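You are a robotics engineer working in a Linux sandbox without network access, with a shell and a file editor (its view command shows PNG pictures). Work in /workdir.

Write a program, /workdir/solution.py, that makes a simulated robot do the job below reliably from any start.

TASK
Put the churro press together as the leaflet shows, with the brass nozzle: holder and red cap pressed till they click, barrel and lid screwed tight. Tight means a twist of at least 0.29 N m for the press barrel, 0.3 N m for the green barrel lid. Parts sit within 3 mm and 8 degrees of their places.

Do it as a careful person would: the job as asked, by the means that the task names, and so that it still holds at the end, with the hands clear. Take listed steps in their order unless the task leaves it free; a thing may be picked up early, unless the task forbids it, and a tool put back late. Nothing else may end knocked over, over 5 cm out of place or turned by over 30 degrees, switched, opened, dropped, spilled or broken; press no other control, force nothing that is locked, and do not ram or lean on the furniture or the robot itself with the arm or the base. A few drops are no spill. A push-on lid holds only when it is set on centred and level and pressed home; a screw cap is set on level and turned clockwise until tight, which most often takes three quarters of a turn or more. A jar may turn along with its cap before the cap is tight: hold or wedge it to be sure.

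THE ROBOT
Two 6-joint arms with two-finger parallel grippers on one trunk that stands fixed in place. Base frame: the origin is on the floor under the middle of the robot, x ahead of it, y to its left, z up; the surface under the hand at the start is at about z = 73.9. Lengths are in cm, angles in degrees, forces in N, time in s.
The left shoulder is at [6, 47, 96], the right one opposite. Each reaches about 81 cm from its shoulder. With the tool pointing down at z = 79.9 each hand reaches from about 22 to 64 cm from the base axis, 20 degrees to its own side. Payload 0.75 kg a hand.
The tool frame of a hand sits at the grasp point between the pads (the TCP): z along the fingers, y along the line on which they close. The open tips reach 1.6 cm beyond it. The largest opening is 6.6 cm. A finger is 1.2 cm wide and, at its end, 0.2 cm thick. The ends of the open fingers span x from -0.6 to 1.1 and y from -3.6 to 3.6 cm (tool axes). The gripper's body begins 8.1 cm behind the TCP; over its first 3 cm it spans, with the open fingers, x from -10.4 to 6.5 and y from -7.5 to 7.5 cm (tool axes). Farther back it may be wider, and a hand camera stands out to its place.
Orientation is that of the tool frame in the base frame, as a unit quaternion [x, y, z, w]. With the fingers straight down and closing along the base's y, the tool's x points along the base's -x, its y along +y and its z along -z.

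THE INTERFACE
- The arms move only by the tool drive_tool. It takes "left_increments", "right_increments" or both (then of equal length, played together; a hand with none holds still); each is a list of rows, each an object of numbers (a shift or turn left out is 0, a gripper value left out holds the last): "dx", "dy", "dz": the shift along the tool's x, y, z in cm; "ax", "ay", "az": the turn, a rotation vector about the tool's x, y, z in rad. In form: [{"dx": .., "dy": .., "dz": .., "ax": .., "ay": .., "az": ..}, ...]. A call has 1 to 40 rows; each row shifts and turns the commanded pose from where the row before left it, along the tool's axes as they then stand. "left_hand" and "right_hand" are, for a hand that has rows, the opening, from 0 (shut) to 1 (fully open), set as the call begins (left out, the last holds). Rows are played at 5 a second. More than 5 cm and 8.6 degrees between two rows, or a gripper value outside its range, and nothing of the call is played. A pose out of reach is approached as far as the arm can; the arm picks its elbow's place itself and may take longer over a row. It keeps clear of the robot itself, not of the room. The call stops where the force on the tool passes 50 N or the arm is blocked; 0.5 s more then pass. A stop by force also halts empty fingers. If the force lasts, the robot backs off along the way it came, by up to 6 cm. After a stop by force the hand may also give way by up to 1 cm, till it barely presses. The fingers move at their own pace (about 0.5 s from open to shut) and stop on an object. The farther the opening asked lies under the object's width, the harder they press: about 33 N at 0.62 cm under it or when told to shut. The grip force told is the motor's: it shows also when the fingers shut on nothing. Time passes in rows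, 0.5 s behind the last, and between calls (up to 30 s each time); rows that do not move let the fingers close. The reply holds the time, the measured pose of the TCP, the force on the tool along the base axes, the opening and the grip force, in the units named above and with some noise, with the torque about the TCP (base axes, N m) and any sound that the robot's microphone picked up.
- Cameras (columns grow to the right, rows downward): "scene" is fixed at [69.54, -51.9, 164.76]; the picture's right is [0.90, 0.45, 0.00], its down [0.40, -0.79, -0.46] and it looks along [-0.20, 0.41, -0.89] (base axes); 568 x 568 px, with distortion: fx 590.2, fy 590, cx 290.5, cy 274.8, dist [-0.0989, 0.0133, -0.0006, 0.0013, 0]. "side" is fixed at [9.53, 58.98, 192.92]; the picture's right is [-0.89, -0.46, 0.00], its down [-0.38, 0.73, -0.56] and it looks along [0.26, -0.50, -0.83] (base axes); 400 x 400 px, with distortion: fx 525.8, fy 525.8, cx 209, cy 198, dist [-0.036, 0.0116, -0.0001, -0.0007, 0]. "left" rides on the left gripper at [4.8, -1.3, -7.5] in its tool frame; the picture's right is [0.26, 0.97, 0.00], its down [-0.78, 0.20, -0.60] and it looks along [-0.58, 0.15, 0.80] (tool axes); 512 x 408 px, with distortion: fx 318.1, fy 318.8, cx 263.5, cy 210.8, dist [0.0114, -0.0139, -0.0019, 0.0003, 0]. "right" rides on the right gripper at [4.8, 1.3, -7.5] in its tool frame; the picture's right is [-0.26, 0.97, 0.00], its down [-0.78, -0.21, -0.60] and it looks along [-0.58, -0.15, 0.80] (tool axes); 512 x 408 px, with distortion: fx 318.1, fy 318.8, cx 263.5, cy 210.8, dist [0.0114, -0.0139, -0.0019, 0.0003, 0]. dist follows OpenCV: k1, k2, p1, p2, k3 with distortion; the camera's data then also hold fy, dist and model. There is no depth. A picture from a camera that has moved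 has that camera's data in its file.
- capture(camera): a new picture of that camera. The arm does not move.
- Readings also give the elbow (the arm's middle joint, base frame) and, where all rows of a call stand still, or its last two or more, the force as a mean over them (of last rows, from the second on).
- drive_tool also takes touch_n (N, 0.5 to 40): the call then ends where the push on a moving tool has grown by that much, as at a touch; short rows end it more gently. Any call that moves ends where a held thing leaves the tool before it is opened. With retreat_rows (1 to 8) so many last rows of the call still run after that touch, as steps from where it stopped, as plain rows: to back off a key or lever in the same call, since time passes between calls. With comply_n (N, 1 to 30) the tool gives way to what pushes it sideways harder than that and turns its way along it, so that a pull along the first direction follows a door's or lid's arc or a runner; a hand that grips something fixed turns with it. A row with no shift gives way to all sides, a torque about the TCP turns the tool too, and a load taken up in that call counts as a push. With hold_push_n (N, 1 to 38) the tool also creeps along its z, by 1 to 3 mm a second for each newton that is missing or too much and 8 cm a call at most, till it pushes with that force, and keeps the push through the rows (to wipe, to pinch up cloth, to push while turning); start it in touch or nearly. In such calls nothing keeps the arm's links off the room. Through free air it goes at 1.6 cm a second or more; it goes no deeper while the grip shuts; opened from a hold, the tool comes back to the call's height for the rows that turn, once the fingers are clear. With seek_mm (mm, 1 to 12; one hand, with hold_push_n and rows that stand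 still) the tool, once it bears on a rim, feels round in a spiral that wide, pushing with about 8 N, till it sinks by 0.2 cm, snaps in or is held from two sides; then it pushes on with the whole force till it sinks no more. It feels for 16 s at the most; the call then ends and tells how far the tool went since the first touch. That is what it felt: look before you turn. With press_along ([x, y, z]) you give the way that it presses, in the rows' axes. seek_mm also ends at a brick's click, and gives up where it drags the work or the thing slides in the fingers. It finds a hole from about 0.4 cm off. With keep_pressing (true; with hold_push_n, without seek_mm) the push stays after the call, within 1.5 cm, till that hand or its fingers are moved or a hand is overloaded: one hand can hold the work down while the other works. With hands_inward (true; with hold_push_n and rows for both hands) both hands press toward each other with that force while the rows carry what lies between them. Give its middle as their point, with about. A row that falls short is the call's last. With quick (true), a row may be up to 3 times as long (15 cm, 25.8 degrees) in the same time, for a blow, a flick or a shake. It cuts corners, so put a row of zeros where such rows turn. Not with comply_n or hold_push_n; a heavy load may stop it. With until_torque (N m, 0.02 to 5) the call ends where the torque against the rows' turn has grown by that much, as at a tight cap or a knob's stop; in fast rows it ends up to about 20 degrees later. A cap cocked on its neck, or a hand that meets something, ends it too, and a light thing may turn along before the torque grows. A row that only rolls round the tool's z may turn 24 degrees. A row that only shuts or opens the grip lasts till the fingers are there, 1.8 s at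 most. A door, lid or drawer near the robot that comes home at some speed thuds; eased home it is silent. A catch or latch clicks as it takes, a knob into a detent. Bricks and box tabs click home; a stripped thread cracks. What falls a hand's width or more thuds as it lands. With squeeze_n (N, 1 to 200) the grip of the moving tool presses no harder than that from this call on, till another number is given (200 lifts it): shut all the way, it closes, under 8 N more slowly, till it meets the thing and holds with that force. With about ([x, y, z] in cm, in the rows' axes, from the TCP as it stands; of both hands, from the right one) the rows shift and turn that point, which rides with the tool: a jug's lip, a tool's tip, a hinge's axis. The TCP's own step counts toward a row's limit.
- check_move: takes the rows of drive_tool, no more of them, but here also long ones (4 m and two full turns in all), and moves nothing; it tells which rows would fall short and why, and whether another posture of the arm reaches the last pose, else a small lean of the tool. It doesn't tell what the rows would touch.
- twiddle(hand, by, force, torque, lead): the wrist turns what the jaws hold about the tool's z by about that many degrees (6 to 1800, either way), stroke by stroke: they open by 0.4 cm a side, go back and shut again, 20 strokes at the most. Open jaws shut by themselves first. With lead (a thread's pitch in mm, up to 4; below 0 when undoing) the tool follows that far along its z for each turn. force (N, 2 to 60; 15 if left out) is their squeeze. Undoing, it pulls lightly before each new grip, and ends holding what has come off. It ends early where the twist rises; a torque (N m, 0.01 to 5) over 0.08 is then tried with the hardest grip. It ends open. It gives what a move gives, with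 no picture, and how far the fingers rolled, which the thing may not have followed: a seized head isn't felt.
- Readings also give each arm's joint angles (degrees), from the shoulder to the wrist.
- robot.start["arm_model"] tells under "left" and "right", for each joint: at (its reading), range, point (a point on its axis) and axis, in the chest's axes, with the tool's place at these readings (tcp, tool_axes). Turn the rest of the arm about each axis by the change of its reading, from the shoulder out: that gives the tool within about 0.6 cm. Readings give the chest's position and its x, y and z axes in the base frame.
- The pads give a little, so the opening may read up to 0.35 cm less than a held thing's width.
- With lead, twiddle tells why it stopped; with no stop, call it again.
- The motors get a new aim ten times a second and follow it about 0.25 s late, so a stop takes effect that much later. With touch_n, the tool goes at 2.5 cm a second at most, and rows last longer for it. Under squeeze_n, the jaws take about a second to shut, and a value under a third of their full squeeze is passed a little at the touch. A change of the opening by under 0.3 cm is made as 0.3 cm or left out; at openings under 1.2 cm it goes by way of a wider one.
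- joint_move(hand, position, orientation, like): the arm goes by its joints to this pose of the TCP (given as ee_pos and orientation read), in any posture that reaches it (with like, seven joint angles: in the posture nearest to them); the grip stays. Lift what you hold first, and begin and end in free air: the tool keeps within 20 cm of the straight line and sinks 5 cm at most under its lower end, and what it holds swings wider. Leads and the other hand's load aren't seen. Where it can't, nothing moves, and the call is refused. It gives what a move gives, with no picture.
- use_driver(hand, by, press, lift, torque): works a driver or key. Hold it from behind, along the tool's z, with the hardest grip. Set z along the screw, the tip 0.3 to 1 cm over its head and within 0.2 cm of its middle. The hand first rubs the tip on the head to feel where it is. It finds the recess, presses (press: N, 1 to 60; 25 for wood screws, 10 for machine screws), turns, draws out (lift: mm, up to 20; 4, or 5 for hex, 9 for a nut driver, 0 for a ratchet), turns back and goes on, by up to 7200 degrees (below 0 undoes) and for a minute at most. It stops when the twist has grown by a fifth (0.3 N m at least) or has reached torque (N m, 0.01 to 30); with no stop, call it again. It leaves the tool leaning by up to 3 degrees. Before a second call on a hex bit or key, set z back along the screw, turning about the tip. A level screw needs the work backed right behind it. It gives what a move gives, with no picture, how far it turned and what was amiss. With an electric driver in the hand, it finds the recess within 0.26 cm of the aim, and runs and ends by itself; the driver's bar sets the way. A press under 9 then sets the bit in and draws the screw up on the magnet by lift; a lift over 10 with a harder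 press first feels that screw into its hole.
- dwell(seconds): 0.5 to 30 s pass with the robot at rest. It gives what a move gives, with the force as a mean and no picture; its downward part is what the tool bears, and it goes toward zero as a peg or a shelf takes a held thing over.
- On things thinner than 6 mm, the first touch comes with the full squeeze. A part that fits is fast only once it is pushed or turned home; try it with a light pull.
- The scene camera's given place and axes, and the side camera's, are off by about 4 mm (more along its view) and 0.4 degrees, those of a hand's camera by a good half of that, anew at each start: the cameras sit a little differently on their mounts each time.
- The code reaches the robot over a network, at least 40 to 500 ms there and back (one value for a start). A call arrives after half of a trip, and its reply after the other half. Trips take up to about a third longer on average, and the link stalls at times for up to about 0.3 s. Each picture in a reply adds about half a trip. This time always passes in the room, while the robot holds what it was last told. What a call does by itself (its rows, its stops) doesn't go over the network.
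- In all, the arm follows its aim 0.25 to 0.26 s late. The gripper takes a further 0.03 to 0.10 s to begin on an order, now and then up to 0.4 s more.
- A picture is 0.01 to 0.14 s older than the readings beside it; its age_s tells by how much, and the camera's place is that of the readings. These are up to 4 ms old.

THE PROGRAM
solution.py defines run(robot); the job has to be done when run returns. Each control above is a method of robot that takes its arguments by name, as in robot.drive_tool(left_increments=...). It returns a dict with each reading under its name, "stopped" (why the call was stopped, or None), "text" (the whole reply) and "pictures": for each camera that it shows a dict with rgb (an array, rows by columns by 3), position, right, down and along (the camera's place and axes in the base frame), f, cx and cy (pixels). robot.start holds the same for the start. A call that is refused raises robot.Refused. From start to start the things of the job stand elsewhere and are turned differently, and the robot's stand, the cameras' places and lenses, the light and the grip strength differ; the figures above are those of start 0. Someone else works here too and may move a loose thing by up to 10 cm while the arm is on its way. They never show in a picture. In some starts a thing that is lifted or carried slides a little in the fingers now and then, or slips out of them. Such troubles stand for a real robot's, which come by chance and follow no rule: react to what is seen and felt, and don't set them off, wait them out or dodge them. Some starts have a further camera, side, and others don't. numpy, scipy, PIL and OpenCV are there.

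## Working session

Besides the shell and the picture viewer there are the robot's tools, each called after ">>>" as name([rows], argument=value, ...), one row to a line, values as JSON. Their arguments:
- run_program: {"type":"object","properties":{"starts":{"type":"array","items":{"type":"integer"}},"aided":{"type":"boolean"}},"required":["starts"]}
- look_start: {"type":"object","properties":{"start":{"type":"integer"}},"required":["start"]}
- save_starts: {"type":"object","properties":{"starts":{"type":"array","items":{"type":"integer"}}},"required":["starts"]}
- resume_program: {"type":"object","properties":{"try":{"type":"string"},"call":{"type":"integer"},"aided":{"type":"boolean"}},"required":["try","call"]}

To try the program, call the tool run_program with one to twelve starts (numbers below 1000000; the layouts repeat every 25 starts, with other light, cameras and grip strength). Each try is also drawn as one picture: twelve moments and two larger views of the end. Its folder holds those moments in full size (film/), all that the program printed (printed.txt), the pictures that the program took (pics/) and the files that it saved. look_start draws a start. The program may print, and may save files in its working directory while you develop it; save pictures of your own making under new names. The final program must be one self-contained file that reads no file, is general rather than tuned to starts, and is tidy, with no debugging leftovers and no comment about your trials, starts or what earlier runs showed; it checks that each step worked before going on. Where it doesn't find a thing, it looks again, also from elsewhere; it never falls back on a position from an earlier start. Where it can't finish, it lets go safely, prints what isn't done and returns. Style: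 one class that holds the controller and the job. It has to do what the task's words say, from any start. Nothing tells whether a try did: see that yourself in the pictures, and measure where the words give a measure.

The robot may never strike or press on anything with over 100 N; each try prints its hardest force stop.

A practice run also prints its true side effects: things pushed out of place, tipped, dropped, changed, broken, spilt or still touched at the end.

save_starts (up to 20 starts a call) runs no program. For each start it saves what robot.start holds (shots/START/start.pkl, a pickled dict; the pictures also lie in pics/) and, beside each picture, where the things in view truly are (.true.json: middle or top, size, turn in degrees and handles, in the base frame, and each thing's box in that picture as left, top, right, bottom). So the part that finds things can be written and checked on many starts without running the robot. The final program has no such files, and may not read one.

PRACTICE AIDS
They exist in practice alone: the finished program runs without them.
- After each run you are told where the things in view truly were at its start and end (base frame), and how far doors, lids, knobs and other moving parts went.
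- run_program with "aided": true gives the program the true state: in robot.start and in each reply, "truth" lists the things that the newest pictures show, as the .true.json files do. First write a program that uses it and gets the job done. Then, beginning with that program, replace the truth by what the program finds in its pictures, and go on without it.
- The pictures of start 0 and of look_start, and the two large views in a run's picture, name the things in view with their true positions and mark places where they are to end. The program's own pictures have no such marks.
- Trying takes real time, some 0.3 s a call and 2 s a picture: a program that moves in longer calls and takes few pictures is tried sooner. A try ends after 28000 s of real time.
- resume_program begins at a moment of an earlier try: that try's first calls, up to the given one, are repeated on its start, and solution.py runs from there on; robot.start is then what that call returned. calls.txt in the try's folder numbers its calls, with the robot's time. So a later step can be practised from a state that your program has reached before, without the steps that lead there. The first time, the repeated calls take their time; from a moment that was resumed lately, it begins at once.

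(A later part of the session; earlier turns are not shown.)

```bash
cd /workdir && cat src/60_job.py
```

```text
    # ------------------------------------------------------------------ the job

    def reach_in(self, hand, tool, opening):
        """Brings the opened fingers from above to a grasp."""
        self.grip(hand, opening)
        self.move(hand, backed(tool, 2.5), speed=8)
        self.settle(hand, backed(tool, 2.5), 0.18)
        if self.advance(hand, backed(tool, 0.3)) > 0.5:
            raise Setback("something is in the fingers' way")
        self.settle(hand, tool, 0.13, along=0 * Z)

    def draw_stand(self, route, tired):
        """Draws the stand along the route, rather not with the tired hand. Tells which hand did it.

        The fingers creep on the column, so they draw it only a short way at a time."""
        route = route[:20] if self.column_first() else route
        hand, grasp, width = self.stand_grasp(route, tired)
        self.park(OTHER[hand])
        self.travel(hand, backed(route[0] @ grasp, 6))
        if not self.sight("stand", [self.look(hand)]):
            raise Setback("the stand isn't where it was")
        self.reach_in(hand, self.things["stand"] @ grasp, width + 1.3)
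        if abs(self.grip(hand, 0, wait=5) - width) > 0.45:
            raise Setback("the stand isn't gripped")
        self.p('width', hand, self.opening(hand), route[0][:2, 3], route[-1][:2, 3], grasp[:3, 2])
        self.things["stand"] = self.drag(hand, np.array(route), grasp)
        self.grip(hand, width + 1.1)
        self.move(hand, backed(self.tool(hand), 6), speed=6)
        self.grip(hand, FULL_OPENING)
        self.reseat()
        if not self.sight("stand", [self.look(hand)], 2.5, np.arange(-30, 31, 3) * DEG):
            raise Setback("the stand hasn't come along")
        self.reseat()
        return hand

    def drag(self, hand, route, grasp):
        """Drags the gripped stand along the route, bearing some of its weight, and tells where it ends.

        An arm can pull only so hard across its own bearing. Where that isn't enough, it pulls toward its shoulder,
        for as long as there is room and the site comes nearer. The other arm then has to go on."""
        effort, force, ease, level = 4.0, 0 * Z, 1.0, self.tool(hand)[2, 3]
        for _ in range(len(route) + 20):
            tool = self.tool(hand)
            nearest = np.linalg.norm((route @ grasp - tool)[:, :2, 3], axis=1).argmin()
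            stand = shifted(route[nearest], (tool - route[nearest] @ grasp)[:3, 3] * [1, 1, 0])
            miss, rest = ((route[min(nearest + ahead, len(route) - 1)] - stand)[:3, 3] for ahead in (6, len(route)))
            arm = (tool[:3, 3] - self.shoulder[hand]) * [1, 1, 0]
            rise = tool[2, 3] - level
            ease *= 0.8 if rise > 0.35 else 1
            across, most = unit(np.cross(Z, arm)), ease * 5.5e4 / (arm @ arm + 800)
            if np.linalg.norm(rest) < 0.6 or effort > 32 or rise > 0.65:
                break
            force = effort * unit(miss)
            if abs(force @ across) > most:
                force = np.copysign(most, force @ across) * across - np.sqrt(effort ** 2 - most ** 2) * unit(arm)
                poses = [backed(shifted(tool, -unit(arm)), back) for back in (0, 6)]
                if (rest @ [-1, SIDE[hand], 0] < 0.5 or self.tightness([shifted(stand, -unit(arm))], 0.4)[0] > 0
                        or self.clearance(hand, poses, FULL_OPENING, skip=("stand", "pan")).min() < 0.5):
                    break
            twist = 0.0025 * np.cross(force, tool[:3, 3] - carry(stand, X))[2]
            goal = shifted(spun(stand @ frame(grasp[:3, 3]), twist), 0.8 * unit(force)) @ frame(0 * Z, grasp[:3, :3])
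            try:
                self.follow(hand, self.line(hand, goal, 2)[-1:], free=False, force=force + min(0.3 * effort, 5) * Z)
            except Setback:
                return stand
            gone = (self.tool(hand) - tool)[:3, 3] @ unit(force)
            self.p('drag', nearest, self.tool(hand)[:3, 3], (stand - route[nearest])[1, 3], self.T('stand')[1] / DEG, self.T('stand')[2], 'e', effort, gone, 'lag', np.linalg.norm((self.aim[hand] - self.reading(hand))[:3, 3]), (self.F(hand)[0] @ np.c_[unit(arm), across, Z]).round(), twist / DEG, self.opening(hand))
            effort = max(effort + min(3 * (0.9 - gone), 0.4 * (46 - np.linalg.norm(self.state[hand + "_force"]))), 1)
        for share in (0.5, 0):
            self.strive(hand, stand @ grasp, share * force)
        return stand

    def place_stand(self):
        """Gets the stand to the site. There each hand measures it from three sides, and the left arm's calibration is
        made to agree with the right's."""
        hand, places = None, []
        for strokes in itertools.count():
            route = self.stand_route()
            rest = np.linalg.norm((route[-1] - route[0])[:3, 3]) if route else 0
            if self.on_press("holder") or rest < 1.5 + 0.25 * strokes:
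                break
            if strokes == 12:
                raise Setback("the stand doesn't get to its site")
            hand = self.draw_stand(route, hand)
        for hand in ("right", "left"):
            views = self.views_of(hand, carry(self.things["stand"], 6 * Z), 20 + 14 * self.on_press("barrel"))
            if not self.sight("stand", views):
                raise Setback("the stand isn't where it should be")
            places.append(self.things["stand"][:3, 3])
        self.error["left"][12:15] += places[0] - places[1]
        self.things["stand"] = frame(places[0], rotation(Z * yaw_of(self.things["stand"])))
        self.reseat()
        if "pan" in self.done and not self.on_press("holder"):
            self.push_pan_home()

    def push_pan_home(self):
        """Pushes the pan back to its stop, if it has crept out while the stand was drawn."""
        for _ in range(2):
            self.inspect("right", "pan")
            seat = self.seat("pan")
            plan = carry(inverse(seat), self.things["pan"][:3, 3])[0] < -0.12 and self.plan("pan", [[seat]])
            if not plan:
                break
            grasp = shifted(plan.grasp, [0.5, 0, 0.8])
            self.park(OTHER[plan.hand])
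            self.travel(plan.hand, backed(seat @ grasp, 6))
            self.reach_in(plan.hand, self.things["pan"] @ grasp, plan.opening)
            self.shut_on(plan.hand, "pan", plan.width)
            self.advance(plan.hand, seat @ shifted(grasp, 0.35 * X), 0.7)
            self.let_go(plan.hand)
        if not self.sits("pan"):
            raise Setback("the pan has left its place")

    def take(self, name, plan, ways):
        """Looks at a part's place from above and at the part from near, plans anew, and picks it up."""
        hand, before = plan.hand, self.things[name]
        near = backed(before @ plan.grasp, 6.5)
        above = self.within_reach(hand, shifted(near, Z * max(self.table + 19 - near[2, 3], 0)))
        self.park(OTHER[hand])
        self.travel(hand, near if above is None else above)
        self.check_places(hand, [name] + [other for other, _ in self.scene(name, before)])
        self.travel(hand, near)
        self.check_places(OTHER[hand], ["stand"])
        views = [self.look(hand)]
        if not self.sight(name, views):
            raise Setback(f"the {name} isn't where it was")
        for other, pose in self.scene(name, before):
            if "tray" in other and distance_to(self.parts[other].solids, carry(inverse(pose), before[:3, 3])) < 3:
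                self.sight(other, views, 0.6)
        plan = self.plan(name, ways, [hand]) or plan
        self.p('TAKE', name, hand, np.arccos(-plan.grasp[2, 2]) / DEG, plan.opening, plan.cost)
        if angle_between((self.things[name] @ plan.grasp)[:3, 0], self.tool(hand)[:3, 0]) > 8 * DEG:
            self.travel(hand, backed(self.things[name] @ plan.grasp, 6.5))
            self.sight(name, views + [self.look(hand)])
        tool = self.things[name] @ plan.grasp
        self.reach_in(hand, tool, plan.opening)
        x, _, z = self.miss(hand, tool) @ tool[:3, :3]
        self.shut_on(hand, name, plan.width)
        self.p('width', self.opening(hand), self.state[hand + '_grip_force'], self.miss(hand, tool))
        self.held[hand] = SimpleNamespace(name=name, pose=shifted(inverse(plan.grasp), [x, 0, z]), width=plan.width)
        del self.things[name]
        self.move(hand, shifted(tool, plan.lift), speed=4)
        self.check_load(hand)

    def shut_on(self, hand, name, width):
        if abs(self.grip(hand, 0, wait=6) + 0.1 - width) > 0.25:
            raise Setback(f"the fingers shut to {self.opening(hand):.2f} cm on the {name}")

    def check_load(self, hand):
        """Finds how the part sits in the fingers: about as before, unless it has clearly slid."""
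        load, view = self.held[hand], self.look(hand)
        pose, axes, spin = view.tool @ load.pose, view.tool[:3, :3], 0.03 * (self.parts[load.name].turns > 1)
        scene, doubt = self.scene(load.name, pose), [0.3, 0.08, 0.03, 0.01, 0.03, spin]
        found = self.home_in(load.name, pose, [view], (0.3, 0.1, 0), doubt, scene, axes=axes)
        pad, doubt = np.array([0.3, 0, 1]), [0.3, 0.08, 0.3, 0.01, 0.05, spin]
        swung = [view.tool @ frame(pad, rotation(Y * by * DEG)) @ frame(-pad) @ load.pose for by in range(-12, 13, 4)]
        slid = max((self.home_in(load.name, guess, [view], (0.7, 0, 1.2), doubt, scene, axes=axes) for guess in swung),
                   key=lambda fit: fit.score)
        self.pload(view, load, found, slid)  # dev
        if slid.score > found.score * min(1.08 + 2 * angle_between(slid.pose[:3, 2], found.pose[:3, 2]), 1.38):
            found = slid
        if self.borne_out(load.name, found):
            load.pose = inverse(view.tool) @ found.pose
        return view

    def bring(self, hand, ways):
        """Carries the held part to just over where the easiest of the ways begins, and tells that way."""
        load = self.held[hand]
        strain, way = self.best_way(hand, inverse(load.pose), load.width, ways)
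        if np.isinf(strain):
            raise Setback(f"the {hand} hand can't bring the {load.name} there")
        self.travel(hand, shifted(way[0], Z * max(self.table + 11 - way[0][2, 3], 0.5)) @ inverse(load.pose))
        return way

    def let_go(self, hand):
        """Opens the fingers and draws them back."""
        load, tool = self.held[hand], self.tool(hand)
        self.strive(hand, tool)
        self.grip(hand, self.opening(hand) + (2 if load else 1), wait=5)
        if load:
            self.things[load.name], self.held[hand] = tool @ load.pose, None
        self.move(hand, backed(tool, 2), speed=3)
        self.grip(hand, FULL_OPENING, wait=1)
        self.move(hand, self.within_reach(hand, backed(tool, 6.5)), speed=6)

    def set_down(self, hand, ways):
        """Puts the held part down on the table."""
        way = self.bring(hand, ways)
        self.check_load(hand)
        over, down = np.array(way) @ inverse(self.held[hand].pose)
        self.move(hand, over, speed=8)
        self.advance(hand, shifted(down, -0.15 * Z))
        self.let_go(hand)

    def slide_in(self, hand, way):
        """Brings the pan in under the ring and pushes it to the stop. It only just fits between the rails, so first
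        the edge on the arm's side is lowered and laid against its rail, then the other."""
        *leading, seat = way
        side = SIDE[hand] * np.sign(seat[1, 1])
        self.check_load(hand)
        grasp = inverse(self.held[hand].pose)

        def edge_at(beyond, over, roll):
            edge = frame([-0.8, side * (4.5 + beyond), over], rotation(-X * side * roll * DEG))
            return seat @ edge @ frame(-4.5 * side * Y, rotation(Z * skew * DEG)) @ grasp

        for pose in leading:
            self.move(hand, pose @ grasp, speed=5)
            self.settle(hand, pose @ grasp, 0.2)
        for play, skew in ((0.45, 0), (0.55, 1.8), (0.55, -1.8), (0.7, 0)):
            self.move(hand, edge_at(-play, 1.1, 6), speed=3)
            self.settle(hand, edge_at(-play, 1.1, 6), 0.1, self.held[hand].pose[:3, 3])
            for place in ((-play, 0.25, 6), (play, 0.25, 6), (play, 0.1, 0), (0, -0.15, 0)):
                self.move(hand, edge_at(*place), speed=1.5, free=False)
                self.look(hand)  # dev
                self.p('pan', place, *self.bel(hand), self.rel('pan'))
            if self.miss(hand, edge_at(0, 0, 0))[2] > -0.28:
                self.advance(hand, shifted(self.tool(hand), 1.15 * seat[:3, 0]), 0.7)
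                return
            self.move(hand, edge_at(0, 1.2, 0), speed=3)
        raise Setback("the pan doesn't go in")

    def line_up(self, hand):
        """Sees the load and the press under it in one picture. Tells how far the press shows beside where it was."""
        name, view = STEPS[self.held[hand].name].on, self.check_load(hand)
        pose, doubt = self.things[name], [0.15, 0.15, 0.02, 0.002, 0.002, 0.02 * (name == "stand")]
        found = self.fit(name, pose, [view], doubt, self.scene(name, pose))
        self.p('lineup', found.score, found.count, (found.pose - pose)[:2, 3])
        return (found.pose - pose)[:3, 3] * [1, 1, 0] * (found.score > 0.45 and found.count > 25)

    def lower(self, hand, rest):
        """Lowers the load into the press. Where it is held up, it is lifted a little and tried beside that place."""
        load, step = self.held[hand], STEPS[self.held[hand].name]
        height = step.entry - step.rest
        for attempt, aside in enumerate((0, 0, 0.13, 0.14, 0.16, 0.19, 0.22, 0.25, 0.28)):
            goal = shifted(rest, self.line_up(hand) + aside * heading(2.4 * attempt)) @ inverse(load.pose)
            over = shifted(goal, (height + 0.35) * Z)
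            self.move(hand, over, speed=3)
            self.settle(hand, over, 0.04, load.pose[:3, 3])
            if self.advance(hand, shifted(goal, max(height - 0.8, -0.15) * Z), 0.45) < 0.5 and height > 0.65:
                self.advance(hand, shifted(goal, -0.15 * Z))
            height = -self.miss(hand, goal)[2]
            self.look(hand)  # dev
            self.p('lower', height, *self.bel(hand), self.F(hand)[0], self.rel(load.name))
            if height < 0.28:
                return
            self.move(hand, shifted(goal, (height + 0.7) * Z), speed=3)
        raise Setback(f"the {load.name} doesn't go in")

    def from_above(self, point, leans=(0,)):
        """The hand, and its pose, that best reach down to a point on the press, leaning outward if they must."""
        options = []
        for lean, hand in itertools.product(np.array(leans) * DEG, ("right", "left")):
            x, y, _ = point - self.shoulder[hand]
            pose = frame(point, tool_axes(np.arctan2(y, x), lean))
            options.append((min(self.leeway(hand, backed(pose, 6)), 4 * DEG), hand, pose))
        return max(options, key=lambda option: option[0])[1:]

    def press(self, name):
        """Presses the fingertips on a part's top, ever harder, till it clicks; on the seal's high side, lightly."""
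        top = carry(self.seat(name), self.parts[name].height * Z)
        if name == "seal":
            top -= 2.1 * unit(self.things[name][:3, 2] * [1, 1, 0])
        hand, home = self.from_above(top, (0, 5, 10, 15))
        home, clicks = home @ frame([-0.4, 0, -1.6]), self.clicks
        self.park(OTHER[hand])
        self.travel(hand, backed(home, 4))
        self.grip(hand, 3.5 if name == "holder" else 0)
        self.check_places(OTHER[hand], ["stand"])
        self.move(hand, backed(home, 1.8), speed=6)
        self.settle(hand, backed(home, 1.8))
        self.advance(hand, home, 0.7)
        with contextlib.suppress(Setback):  # The jolt of the click may stop the arm.
            for push in range(4, 64 if name in PRESSED else 8, 4):
                self.strive(hand, home, -push * Z)
                if self.clicks > clicks or np.linalg.norm(self.state[hand + "_force"]) > 44:
                    break
        self.p('push', hand, push, self.miss(hand, home), *self.F(hand))
        self.strive(hand, self.tool(hand))
        self.move(hand, backed(home, 4), speed=6)
        self.grip(hand, FULL_OPENING)
        if name in PRESSED and self.clicks == clicks:
            raise Setback(f"the {name} doesn't click")
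        return hand

    @staticmethod
    def stroke_ends(twists):
        """Whether the twists so far show that the part is firm, the fingers slip, or the press turns along."""
        slips = twists.max() > TIGHT and twists[-1] < twists.max() - 0.13
        return twists[-1] > FIRM or slips or (twists > 1.5 * TIGHT).sum() >= 4 or (twists > TIGHT).sum() >= 10

    def screw(self, name):
        """Turns a part clockwise, stroke by stroke, till it is tight. The steps are short, and shorter once the twist
        rises, since fingers that slip round a tight part lever it over. The hand then also holds the press down."""
        (hand, middle), peaks = self.from_above(carry(self.seat(name), (10.4 if name == "barrel" else 1.5) * Z)), []

        def rolled(degrees, drop=0.0):
            return spun(middle, degrees * DEG - self.posture(hand, middle)[5]) @ frame([-0.3, 0, drop])

        self.park(OTHER[hand])
        self.travel(hand, backed(rolled(-100), 6))
        self.check_places(OTHER[hand], ["stand"])
        self.reach_in(hand, rolled(-100), FULL_OPENING)
        while max(peaks, default=0) < FIRM - 0.15 and sum(peak > TIGHT for peak in peaks) < 3 and len(peaks) < 10:
            self.move(hand, rolled(0), rolled(-158))
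            idle, twists = [], [0.0]
            for angle in (-152, -149, -146):
                self.move(hand, rolled(angle))
                idle.append(self.state[hand + "_moment"][2])
            self.settle(hand, rolled(angle))
            self.shut_on(hand, name, STEPS[name].width)
            while angle < 145 and not self.stroke_ends(np.array(twists)):
                angle += 2.5 if twists[-1] > 0.11 or len(twists) < 3 else 12
                push = 10 * (max(twists) > 0.18)
                self.follow(hand, self.line(hand, rolled(angle, 0.25), 2), free=False, force=-push * Z)
                twists.append(self.state[hand + "_moment"][2] - np.mean(idle))
            self.look(hand)  # dev
            self.p('stroke', np.mean(idle), len(twists), np.array(twists[-12:]), self.miss(hand, rolled(angle)), self.rel(name), self.T('stand')[1] / DEG)
            peaks.append(max(twists))
            self.strive(hand, self.tool(hand))
            self.grip(hand, FULL_OPENING)
        self.move(hand, backed(self.tool(hand), 6), speed=6)
        if max(peaks) < 1.3 * TIGHT:
            raise Setback(f"the {name} doesn't get tight")
        stand = self.things["stand"]
        self.sight("stand", [self.look(OTHER[hand])], 1.0, np.arange(-45, 11, 3) * DEG)
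        self.p('standturn', yaw_of(stand) / DEG, yaw_of(self.things["stand"]) / DEG, self.T('stand')[1] / DEG + 90)
        turned = self.things["stand"]
        self.things["stand"] = frame([*turned[:2, 3], stand[2, 3]], rotation(Z * yaw_of(turned)))
        return hand

    def on_press(self, name):
        """Whether a part was last seen or left over the stand's ring."""
        stand = self.things.get("stand", frame())
        return name in self.things and np.linalg.norm((self.things[name] - stand)[:2, 3]) < 4

    def inspect(self, hand, name):
        """Looks at a part on the press, and takes down where it is."""
        seat = self.things[name] = self.seat(name)
        part = self.parts[name]
        views = self.views_of(hand, carry(seat, part.height * Z), 24 if name == "pan" else 15)
        doubt = [0.3, 0.3, 0.3, 0.02, 0.02, 0.05 * (part.turns > 1)]
        found = self.home_in(name, shifted(seat, 0.5 * Z), views, (0.6, 0.6, 0.8), doubt, self.scene(name, seat))
        found = self.allow_lean(name, found, views)
        miss = carry(found.pose, part.height * Z) - carry(seat, part.height * Z)
        self.p('inspect', name, len(views), found.score, found.merit, miss, found.pose[:2, 2] / DEG, self.rel(name))
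        if not self.borne_out(name, found):
            del self.things[name]
            raise Setback(f"the {name} isn't on the press")
        cocked = angle_between(found.pose[:3, 2], Z) > 6.5 * DEG
        self.things[name] = found.pose if cocked else shifted(seat, miss * [1, 1, miss[2] > 0.25])
        if name in ("lid", "disc"):
            plunger = self.things["plunger"]
            self.things["plunger"] = shifted(plunger, (self.things[name] - plunger)[:3, 3] * [1, 1, 0])
            self.sight("plunger", views, 0.3)

    def sits(self, name, above=0.0):
        """Whether a part is level, and in its place or at most so far over it."""
        miss, level = (self.things[name] - self.seat(name))[:3, 3], angle_between(self.things[name][:3, 2], Z) < 3 * DEG
        return level and np.linalg.norm(miss[:2]) < (0.3 if name == "pan" else 0.8) and miss[2] < above + 0.33

    def lay_aside(self, name):
        """Puts a part down where it can be gripped better."""
        for ready in (True, False):
            aside = self.ways_aside(name, ready)
            plan = aside and self.plan(name, aside)
            if plan:
                self.take(name, plan, aside)
                self.set_down(plan.hand, aside)
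                return self.find_again(name, carry(self.things.pop(name), self.parts[name].middle)[:2])
        raise Setback(f"no hand can take the {name}")

    def put_in(self, name):
        """Fetches a part and puts it in its place. Where no hand can do that at one go, it is first laid aside."""
        ways = self.ways_in(name)
        for moves in itertools.count():
            plan = self.plan(name, ways)
            if plan:
                break
            if moves == 3:
                raise Setback(f"no hand can bring the {name} to its place")
            self.lay_aside(name)
        under_ring = name == "pan" and self.on_press(name)
        self.take(name, plan, ways)
        way = ways[0][1:] if under_ring else self.bring(plan.hand, ways)
        self.check_places(OTHER[plan.hand], ["stand"])
        if name == "pan":
            self.slide_in(plan.hand, way)
        else:
            self.lower(plan.hand, way[-1])
        self.let_go(plan.hand)
        return plan.hand

    def assemble(self, name):
        """One step of the leaflet."""
        if not self.sits(name, STEPS[name].rest * (name in PRESSED + SCREWED)):
            self.clicks = 0
            self.inspect(self.put_in(name), name)
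        if name in PRESSED and not self.clicks or name in (*PRESSED, "seal") and not self.sits(name):
            self.inspect(self.press(name), name)
        if name in SCREWED:
            self.inspect(self.screw(name), name)
        if not self.sits(name):
            raise Setback(f"the {name} doesn't sit in its place")

    def free_hands(self):
        """Puts down what a hand still holds, and draws the hands back from what they touch."""
        for hand, load in self.held.items():
            tool = self.tool(hand)
            if load and self.grip(hand, 0) > 0.6 * load.width:
                seat = (self.seat(load.name) - tool @ load.pose)[:3, 3]
                if np.linalg.norm(seat[:2]) < 9 and seat[2] + STEPS[load.name].entry > -3.5:
                    clear = shifted(tool, (seat[2] + STEPS[load.name].entry + 1) * Z)
                    outward = (seat[1] + 10 * SIDE[hand]) * Y * (load.name == "pan")
                    self.move(hand, clear, shifted(clear, outward), speed=4)
                self.check_load(hand)
                self.set_down(hand, self.ways_aside(load.name) or self.ways_aside(load.name, ready=False))
            elif load or self.clearance(hand, [tool], self.opening(hand)).min() < 2:
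                self.let_go(hand)
            self.grip(hand, FULL_OPENING)

    def get_bearings(self, name):
        """Finds all that is loose, places and measures the stand, and looks at the part if it was left on the press."""
        self.free_hands()
        fitted = self.done + [name] * int(self.on_press(name))
        self.find_things([thing for thing, part in self.parts.items() if part.colour and thing not in fitted])
        if name in fitted:
            self.things[name] = self.seat(name)
        self.place_stand()
        if name in fitted:
            self.inspect(self.nearer_hand(self.things["stand"][1, 3]), name)

    def persist(self, name):
        """Does a step. After a setback it gets its bearings anew and tries again."""
        self.doubted = []
        for attempt in range(TRIES):
            try:
                if attempt or not self.done:
                    self.get_bearings(name)
                elif name == "holder":
                    self.place_stand()
                self.checkpoint(name)  # dev
                self.aim_anew()
                return self.assemble(name)
            except Setback as setback:
                print(f"Setback with the {name}: {setback}.")
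                self.p('SETBACK', setback)
                self.checkpoint()  # dev
        raise Setback(f"the {name} failed {TRIES} times")

    def withdraw(self):
        """Lets go and takes both hands clear, as far as that can be done."""
        with contextlib.suppress(Setback):
            self.free_hands()
        for hand in HANDS:
            with contextlib.suppress(Setback):
                if self.held[hand]:
                    self.advance(hand, shifted(self.tool(hand), (self.table - self.tool(hand)[2, 3]) * Z))
                    self.let_go(hand)
                self.park(hand)

    def run(self):
        self.aim_anew()
        try:
            for name in STEPS:
                if name in self.done: continue  # dev
                self.persist(name)
                self.done.append(name)
        except Setback as setback:
            print(f"Not done: {', '.join(name for name in STEPS if name not in self.done)}; {setback}.")
        self.withdraw()
```

```bash
cd /workdir && cat src/00_head.py src/10_geom.py src/12_shapes.py src/14_parts.py
```

```text
"""Puts the churro press together. Lengths are in cm, angles in radians, poses are 4x4 matrices."""
import contextlib
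import itertools
from collections import namedtuple
from types import SimpleNamespace

import cv2
import numpy as np
from scipy.spatial.transform import Rotation

DEG = np.pi / 180
X, Y, Z = np.eye(3)
HANDS = ("left", "right")
OTHER = {"left": "right", "right": "left"}
SIDE = {"left": 1, "right": -1}

# The arm: link lengths, joint ranges, and the band of friction within which a joint doesn't follow its motor.
UPPER_ARM, FOREARM, WRIST_TO_TCP, FULL_OPENING = np.array([5.955, 0, 30]), 30.0, 19.975, 6.6
JOINT_LOW = np.array([-170, -100, 17, -165, -100, -168]) * DEG
JOINT_HIGH = np.array([170, 66, 170, 165, 121, 168]) * DEG
FRICTION_BAND = np.array([0.3, 0.7, 0.4, 0.13, 0.14, 0.35]) * DEG
LEAST_STEP = np.array([0.04, 0.04, 0.06, 0.12, 0.1, 0.25]) * DEG
DROOP = np.array([0, 0.145, 0.1, 0.8, 0.9, 0]) * DEG  # for each N m of the arm's weight
STIFFNESS = np.array([100, 250, 250, 50, 50, 50])  # N m for each radian

# Spread of what is calibrated for each arm: joint offsets, the camera's shift and turn on its mount,
# the shoulder's shift and lean, and the sag of three links for each N m.
ERROR_SPREAD = np.r_[[2.5 * DEG] * 6, [0.25] * 3, [0.3 * DEG] * 3, [0.06] * 3, [0.1 * DEG] * 2, [0.1 * DEG] * 3]

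TIGHT, FIRM = 0.3, 0.7  # N m: the twist that the task asks for, and the twist at which screwing ends.
TRAY_FLOOR = 0.6
TRIES = 6
SITE = (30.6, -2.5)  # With the stand's middle here, both hands reach the press from straight above.

# The leaflet's steps. A part is centred on another, so high over the table. So far above its seat it first meets the
# press, and so far above it it is let go. It is gripped where it has this width, with the fingertips at this level.
Step = namedtuple("Step", "on height entry rest width tips")
STEPS = dict(
    pan=Step("stand", 1.62, 0.75, 0, 2.1, 0.9),
    holder=Step("stand", 6.87, 1.83, 0.9, 4.8, 2.0),
    nozzle=Step("holder", 6.42, 3.85, 0, 3.6, 4.0),
    seal=Step("holder", 10.25, 0.87, 0.45, 0.45, 0.47),
    barrel=Step("holder", 9.0, 2.15, 0.68, 4.9, 8.5),
    plunger=Step("barrel", 11.12, 9.4, 0.1, 1.2, 9.6),
    lid=Step("barrel", 19.28, 5.55, 0.62, 5.75, 0.25),
    disc=Step("plunger", 22.25, 2.6, 0.15, 5.5, 0.25),
    cap=Step("plunger", 23.95, 0.9, 0.25, 2.15, 0.25))
PRESSED, SCREWED = ("holder", "cap"), ("barrel", "lid")


def unit(v):
    v = np.asarray(v, float)
    return v / np.maximum(np.linalg.norm(v, axis=-1, keepdims=True), 1e-12)


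def rotation(vector):
    return cv2.Rodrigues(np.asarray(vector, float))[0]


def rotation_vector(matrix):
    return Rotation.from_matrix(matrix).as_rotvec()


def turn_onto(a, b):
    """The least rotation that takes the unit vector a to b."""
    axis = np.cross(a, b)
    return rotation(unit(axis if np.linalg.norm(axis) > 1e-9 else np.cross(a, [0.6, 0.8, 0.01])) * angle_between(a, b))


def angle_between(a, b):
    return np.arctan2(np.linalg.norm(np.cross(a, b)), np.dot(a, b))


def wrap(angle):
    return (angle + np.pi) % (2 * np.pi) - np.pi


def heading(angle):
    return np.array([np.cos(angle), np.sin(angle), 0])


def direction_waves(angle):
    """Four numbers for an edge's direction. Their products with those of another edge sum highest if it is parallel."""
    return [wave(n * angle) for n in (2, 4) for wave in (np.cos, np.sin)]


def frame(position=(0, 0, 0), axes=np.eye(3)):
    pose = np.eye(4)
    pose[:3, :3], pose[:3, 3] = axes, position
    return pose


def inverse(pose):
    return frame(-pose[:3, :3].T @ pose[:3, 3], pose[:3, :3].T)


def carry(pose, points):
    return np.asarray(points, float) @ pose[:3, :3].T + pose[:3, 3]


def shifted(pose, shift):
    return frame(pose[:3, 3] + shift, pose[:3, :3])


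def backed(pose, distance):
    """A tool's pose, drawn back along its fingers."""
    return shifted(pose, -distance * pose[:3, 2])


def spun(pose, angle):
    return pose @ frame(axes=rotation(Z * angle))


def yaw_of(pose):
    return np.arctan2(pose[1, 0] - pose[0, 1], pose[0, 0] + pose[1, 1])


def tool_axes(yaw, lean=0.0, toward=None):
    """Fingers down, the camera looking toward yaw; then the fingers lean toward the given heading."""
    toward = yaw if toward is None else toward
    return rotation(np.cross(heading(toward), Z) * lean) @ rotation(Z * yaw) @ np.diag([-1.0, 1, -1])


class Setback(Exception):
    """A step didn't go as planned."""


# ---------------------------------------------------------------------- shapes

def solid(profile, hidden=(), centre=(0, 0), half=(0, 0)):
    """A profile of (radius, height) points, counter-clockwise, swept round a rectangle or, by default, an axis.

    The hidden points close the profile, but aren't looked for in pictures. The solid holds a raster of the
    distance to its surface, and pieces of edge: their places, directions, two faces' normals, and sharpness.
    """
    outline = np.array(list(profile) + list(hidden), float)
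    low, high = np.array([0, outline[:, 1].min()]) - 1, outline.max(0) + 1
    filled = np.zeros(np.ceil((high - low) / 0.02).astype(int)[::-1], np.uint8)
    mirrored = np.where((outline == 0) & [True, False], -1, outline)
    cv2.fillPoly(filled, [np.round((mirrored - low) / 0.02).astype(np.int32)], 1)
    raster = 0.02 * (cv2.distanceTransform(1 - filled, cv2.DIST_L2, 5) - cv2.distanceTransform(filled, cv2.DIST_L2, 5))

    pitch = max(0.22, 0.03 * np.hypot(*half))
    steps = int(np.ceil(outline[:, 0].max() * np.pi / 2 / pitch))
    sides = unit(np.roll(outline, -1, 0) - outline) @ [[0, -1], [1, 0]]
    rows = []

    def piece(base, angle, point, direction, one, two):
        place = np.r_[centre + base, point[1]] + point[0] * heading(angle)
        rows.append(np.r_[place, direction, one, two, one @ two < 0.85])

    def normal(side, angle):
        return sides[side, 0] * heading(angle) + sides[side, 1] * Z

    corners = np.array([(1, 1), (-1, 1), (-1, -1), (1, -1)]) * half
    for quarter, i in itertools.product(range(4), range(len(profile))):
        start, corner, before = quarter * np.pi / 2, corners[quarter], corners[quarter - 1]
        straight, bent = int(np.linalg.norm(corner - before) / pitch), round(outline[i, 0] * np.pi / 2 / pitch)
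        stations = [(before + (corner - before) * (k + 0.5) / straight, start) for k in range(straight)]
        stations += [(corner, start + np.pi / 2 * (k + 0.5) / bent) for k in range(bent)]
        for base, angle in stations if outline[i, 0] > 0 else ():
            piece(base, angle, outline[i], heading(angle + np.pi / 2), normal(i - 1, angle), normal(i, angle))
        if i + 1 < len(profile) and sides[i, 0] > 0.3:
            run, facet = outline[i + 1] - outline[i], np.pi / 2 / steps
            count = round(np.linalg.norm(run) / pitch)
            for k, j in itertools.product(range(steps), range(count)):
                angle = start + (k + 0.5) * facet
                piece(corner, angle, outline[i] + run * (j + 0.5) / count, unit(run[0] * heading(angle) + run[1] * Z),
                      normal(i, angle - facet / 2), normal(i, angle + facet / 2))
    return SimpleNamespace(centre=np.array(centre, float), half=np.array(half, float), low=low, high=high,
                           raster=raster, edges=np.array(rows).reshape(-1, 13))


def box(x, y, z, seen=True):
    """A box between the given bounds."""
    upper, lower = [(0.1, z[0]), (0.1, z[1])], [(0, z[1]), (0, z[0])]
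    return solid(*((upper, lower) if seen else ((), upper + lower)), centre=(np.mean(x), np.mean(y)),
                 half=(np.ptp(x) / 2 - 0.1, np.ptp(y) / 2 - 0.1))


def distance_to(solids, points):
    """The signed distance of points from the solids, in their frame."""
    distance = np.full(points.shape[:-1], np.inf)
    for s in solids:
        flat = np.maximum(np.abs(points[..., :2] - s.centre) - s.half, 0)
        radius, height = np.hypot(flat[..., 0], flat[..., 1]), points[..., 2]
        r, z = np.minimum(radius, s.high[0] - 0.04), np.clip(height, s.low[1], s.high[1] - 0.04)
        near = s.raster[((z - s.low[1]) / 0.02 + 0.5).astype(int), ((r - s.low[0]) / 0.02 + 0.5).astype(int)]
        beyond = np.hypot(radius - r, height - z)
        distance = np.minimum(distance, near + np.where(beyond > 0, np.hypot(beyond + 0.7, 0.7) - 0.99, 0))
    return distance


def shape(*solids, colour=None, above=-np.inf, turns=1, lying=None):
    """A thing made of solids. Its colour, log(R/G) and log(B/G), shows above some height; turns tells how many
    headings of it look different in a search; lying is the tilt, in degrees, at which it lies on its side."""
    edges = np.vstack([s.edges[distance_to([o for o in solids if o is not s], s.edges[:, :3]) > -0.05] for s in solids])
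    inside = (edges[:, :3] - 0.2 * unit(edges[:, 6:9] + edges[:, 9:12]))[edges[:, 2] > above]
    middle = (edges[:, :3].min(0) + edges[:, :3].max(0)) / 2
    return SimpleNamespace(solids=solids, edges=edges, spots=few(inside, 24), middle=middle, colour=colour, turns=turns,
                           lying=lying, height=2 * middle[2], size=np.linalg.norm(edges[:, :3] - middle, axis=1).max())


def few(rows, count):
    """At most so many of the rows, picked evenly."""
    return rows if len(rows) <= count else rows[(np.arange(count) * 0.618034 % 1 * len(rows)).astype(int)]


def grid(*spans):
    return np.stack(np.meshgrid(*spans, indexing="ij"), -1).reshape(-1, len(spans))


def press_parts():
    """The things on the table. Each frame lies in the thing's underside, the stand's on the axis of its ring."""
    red, green, blue, steel = (0.95, -0.4), (-0.3, -0.3), (-0.22, 0.12), (0.07, -0.17)
    nozzle = solid([(0.8, 0), (1.1, 1), (1.1, 3.85), (1.8, 3.85), (1.8, 4.7), (1.2, 4.7)],
                   [(1.2, 4.3), (0, 4.3), (0, 0)])

    def tray(length):
        return solid([(1, 0), (1, 1.2)], [(0.5, 1.2), (0.5, TRAY_FLOOR), (0, TRAY_FLOOR), (0, 0)],
                     half=(10, length / 2 - 1))

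    return dict(
        stand=shape(
            solid([(1.7, 0.4), (1.7, 1.45), (1.5, 1.62)], [(0, 1.62), (0, 0.4)], (1.02, 0), (6.8, 5.3)),
            solid([(3.73, 6.65), (3.73, 8.7), (2.48, 8.7), (2.48, 6.65)]),
            box((-6.2, 4.6), (4.58, 5.3), (1.6, 2.35)), box((-6.2, 4.6), (-5.3, -4.58), (1.6, 2.35)),
            box((4.1, 4.6), (-4.7, 4.7), (1.6, 2.35)),
            box((5.2, 8.3), (-1.95, 1.95), (1.5, 7.8), seen=False), box((3.3, 6), (-1.6, 1.6), (6.6, 7.8), seen=False),
            colour=green, turns=48),
        left_tray=shape(tray(27), box((-6, 8), (-9.5, -3.5), (0.5, 4.6)), colour=blue, turns=72),
        right_tray=shape(tray(29), colour=blue, turns=72),
        pan=shape(
            solid([(0.8, 0.05), (0.8, 1.5), (0.62, 1.5)], [(0.62, 0.2), (0, 0.2), (0, 0)], (0, 0), (4.2, 3.7)),
            box((-8.6, -5.15), (-1, 1), (0.35, 2.72)), colour=steel, turns=40),
        barrel=shape(
            solid([(2.5, 0), (2.83, 0), (2.83, 2.3), (2.45, 2.7), (2.45, 11.5), (2.15, 11.5)],
                  [(2.15, 2.3), (2.5, 2.3)]), colour=steel, lying=92.5),
        lid=shape(
            solid([(2.5, 0), (2.87, 0), (2.87, 1.4), (2.6, 1.7), (1.1, 1.7), (1.1, 2.1), (0.67, 2.1)],
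                  [(0.67, 1.3), (2.5, 1.3)]), colour=green),
        disc=shape(solid([(2.55, 0), (2.8, 0.3), (2.8, 1.2), (2.4, 1.55), (0.45, 1.6)], [(0.45, 0)]),
                   colour=(0.25, -0.22)),
        seal=shape(solid([(2.35, 0), (2.35, 0.9), (1.9, 0.9), (1.9, 0)]), colour=red),
        cap=shape(solid([(0.4, 0), (1.1, 0), (1.1, 1.15), (1.01, 1.32), (0.55, 1.6)], [(0, 1.6), (0, 1), (0.4, 1)]),
                  colour=red, lying=90),
        holder=shape(
            solid([(2.4, 0), (2.4, 3.4), (1.35, 3.4), (1.2, 3.25)], [(1.2, 0)]),
            box((-0.5, 0.5), (2.3, 3.6), (0.9, 1.7)), box((-0.5, 0.5), (-3.6, -2.3), (0.9, 1.7)),
            colour=steel, turns=24, lying=90),
        plunger=shape(
            solid([(2.05, 0), (2.05, 1.3), (0.9, 1.3), (0.6, 1.8), (0.6, 11.3), (0.4, 11.3), (0.4, 13.7)],
                  [(0, 13.7), (0, 0)]), colour=steel, lying=97.6),
        steel_nozzle=shape(nozzle, colour=steel, above=4.5),
        nozzle=shape(nozzle, colour=(0.27, -0.68), above=4.5, lying=76),
        leaflet=shape(box((-0.3, 12), (-25, 25), (-5, 29))),
        platform=shape(box((-20, 17.5), (-60, 60), (0, 8.5))))


def finger_corners(opening):
    """The corners of the two fingers' hulls in the tool's frame."""
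    corners = np.array([(x, y, 1.6) for x in (-0.1, 1.1) for y in (0, 0.25)]
                       + [(x, y, -5.3) for x in (-3.4, 2.6) for y in (0.4, 2.4)]) + opening / 2 * Y
    return corners, corners * [1, -1, 1]


def hand_balls(hand, opening):
    """Rows of x, y, z and radius, in the tool's frame, that cover the fingers, the palm, the camera and the wrist."""
    fingers = np.array([(1 - s) * ((1 - t) * c[i] + t * c[i + 2]) + s * ((1 - t) * c[i + 4] + t * c[i + 6])
                        for c in finger_corners(opening) for i in (0, 1)
                        for s in np.linspace(0, 1, 8) ** 1.5 for t in (0, 0.5, 1)])
    return np.vstack([np.c_[fingers, np.zeros(len(fingers))],
                      grid([-2.2, 1.4], np.array([-1, 1]) * (opening / 2 + 1.4), [-6.7], [1.3]),
                      grid([-2.5, 0, 2.5], np.linspace(-6.5, 6.5, 7), [-9.2], [1.2]),
                      grid([-9, -7, -5], [-2, 0, 2], [-9.6, -12], [1.5]),
                      grid([0], [0], [-14, -17, -20], [4.5]), [[4.8, -1.3 * SIDE[hand], -8.3, 2.8]]])
```

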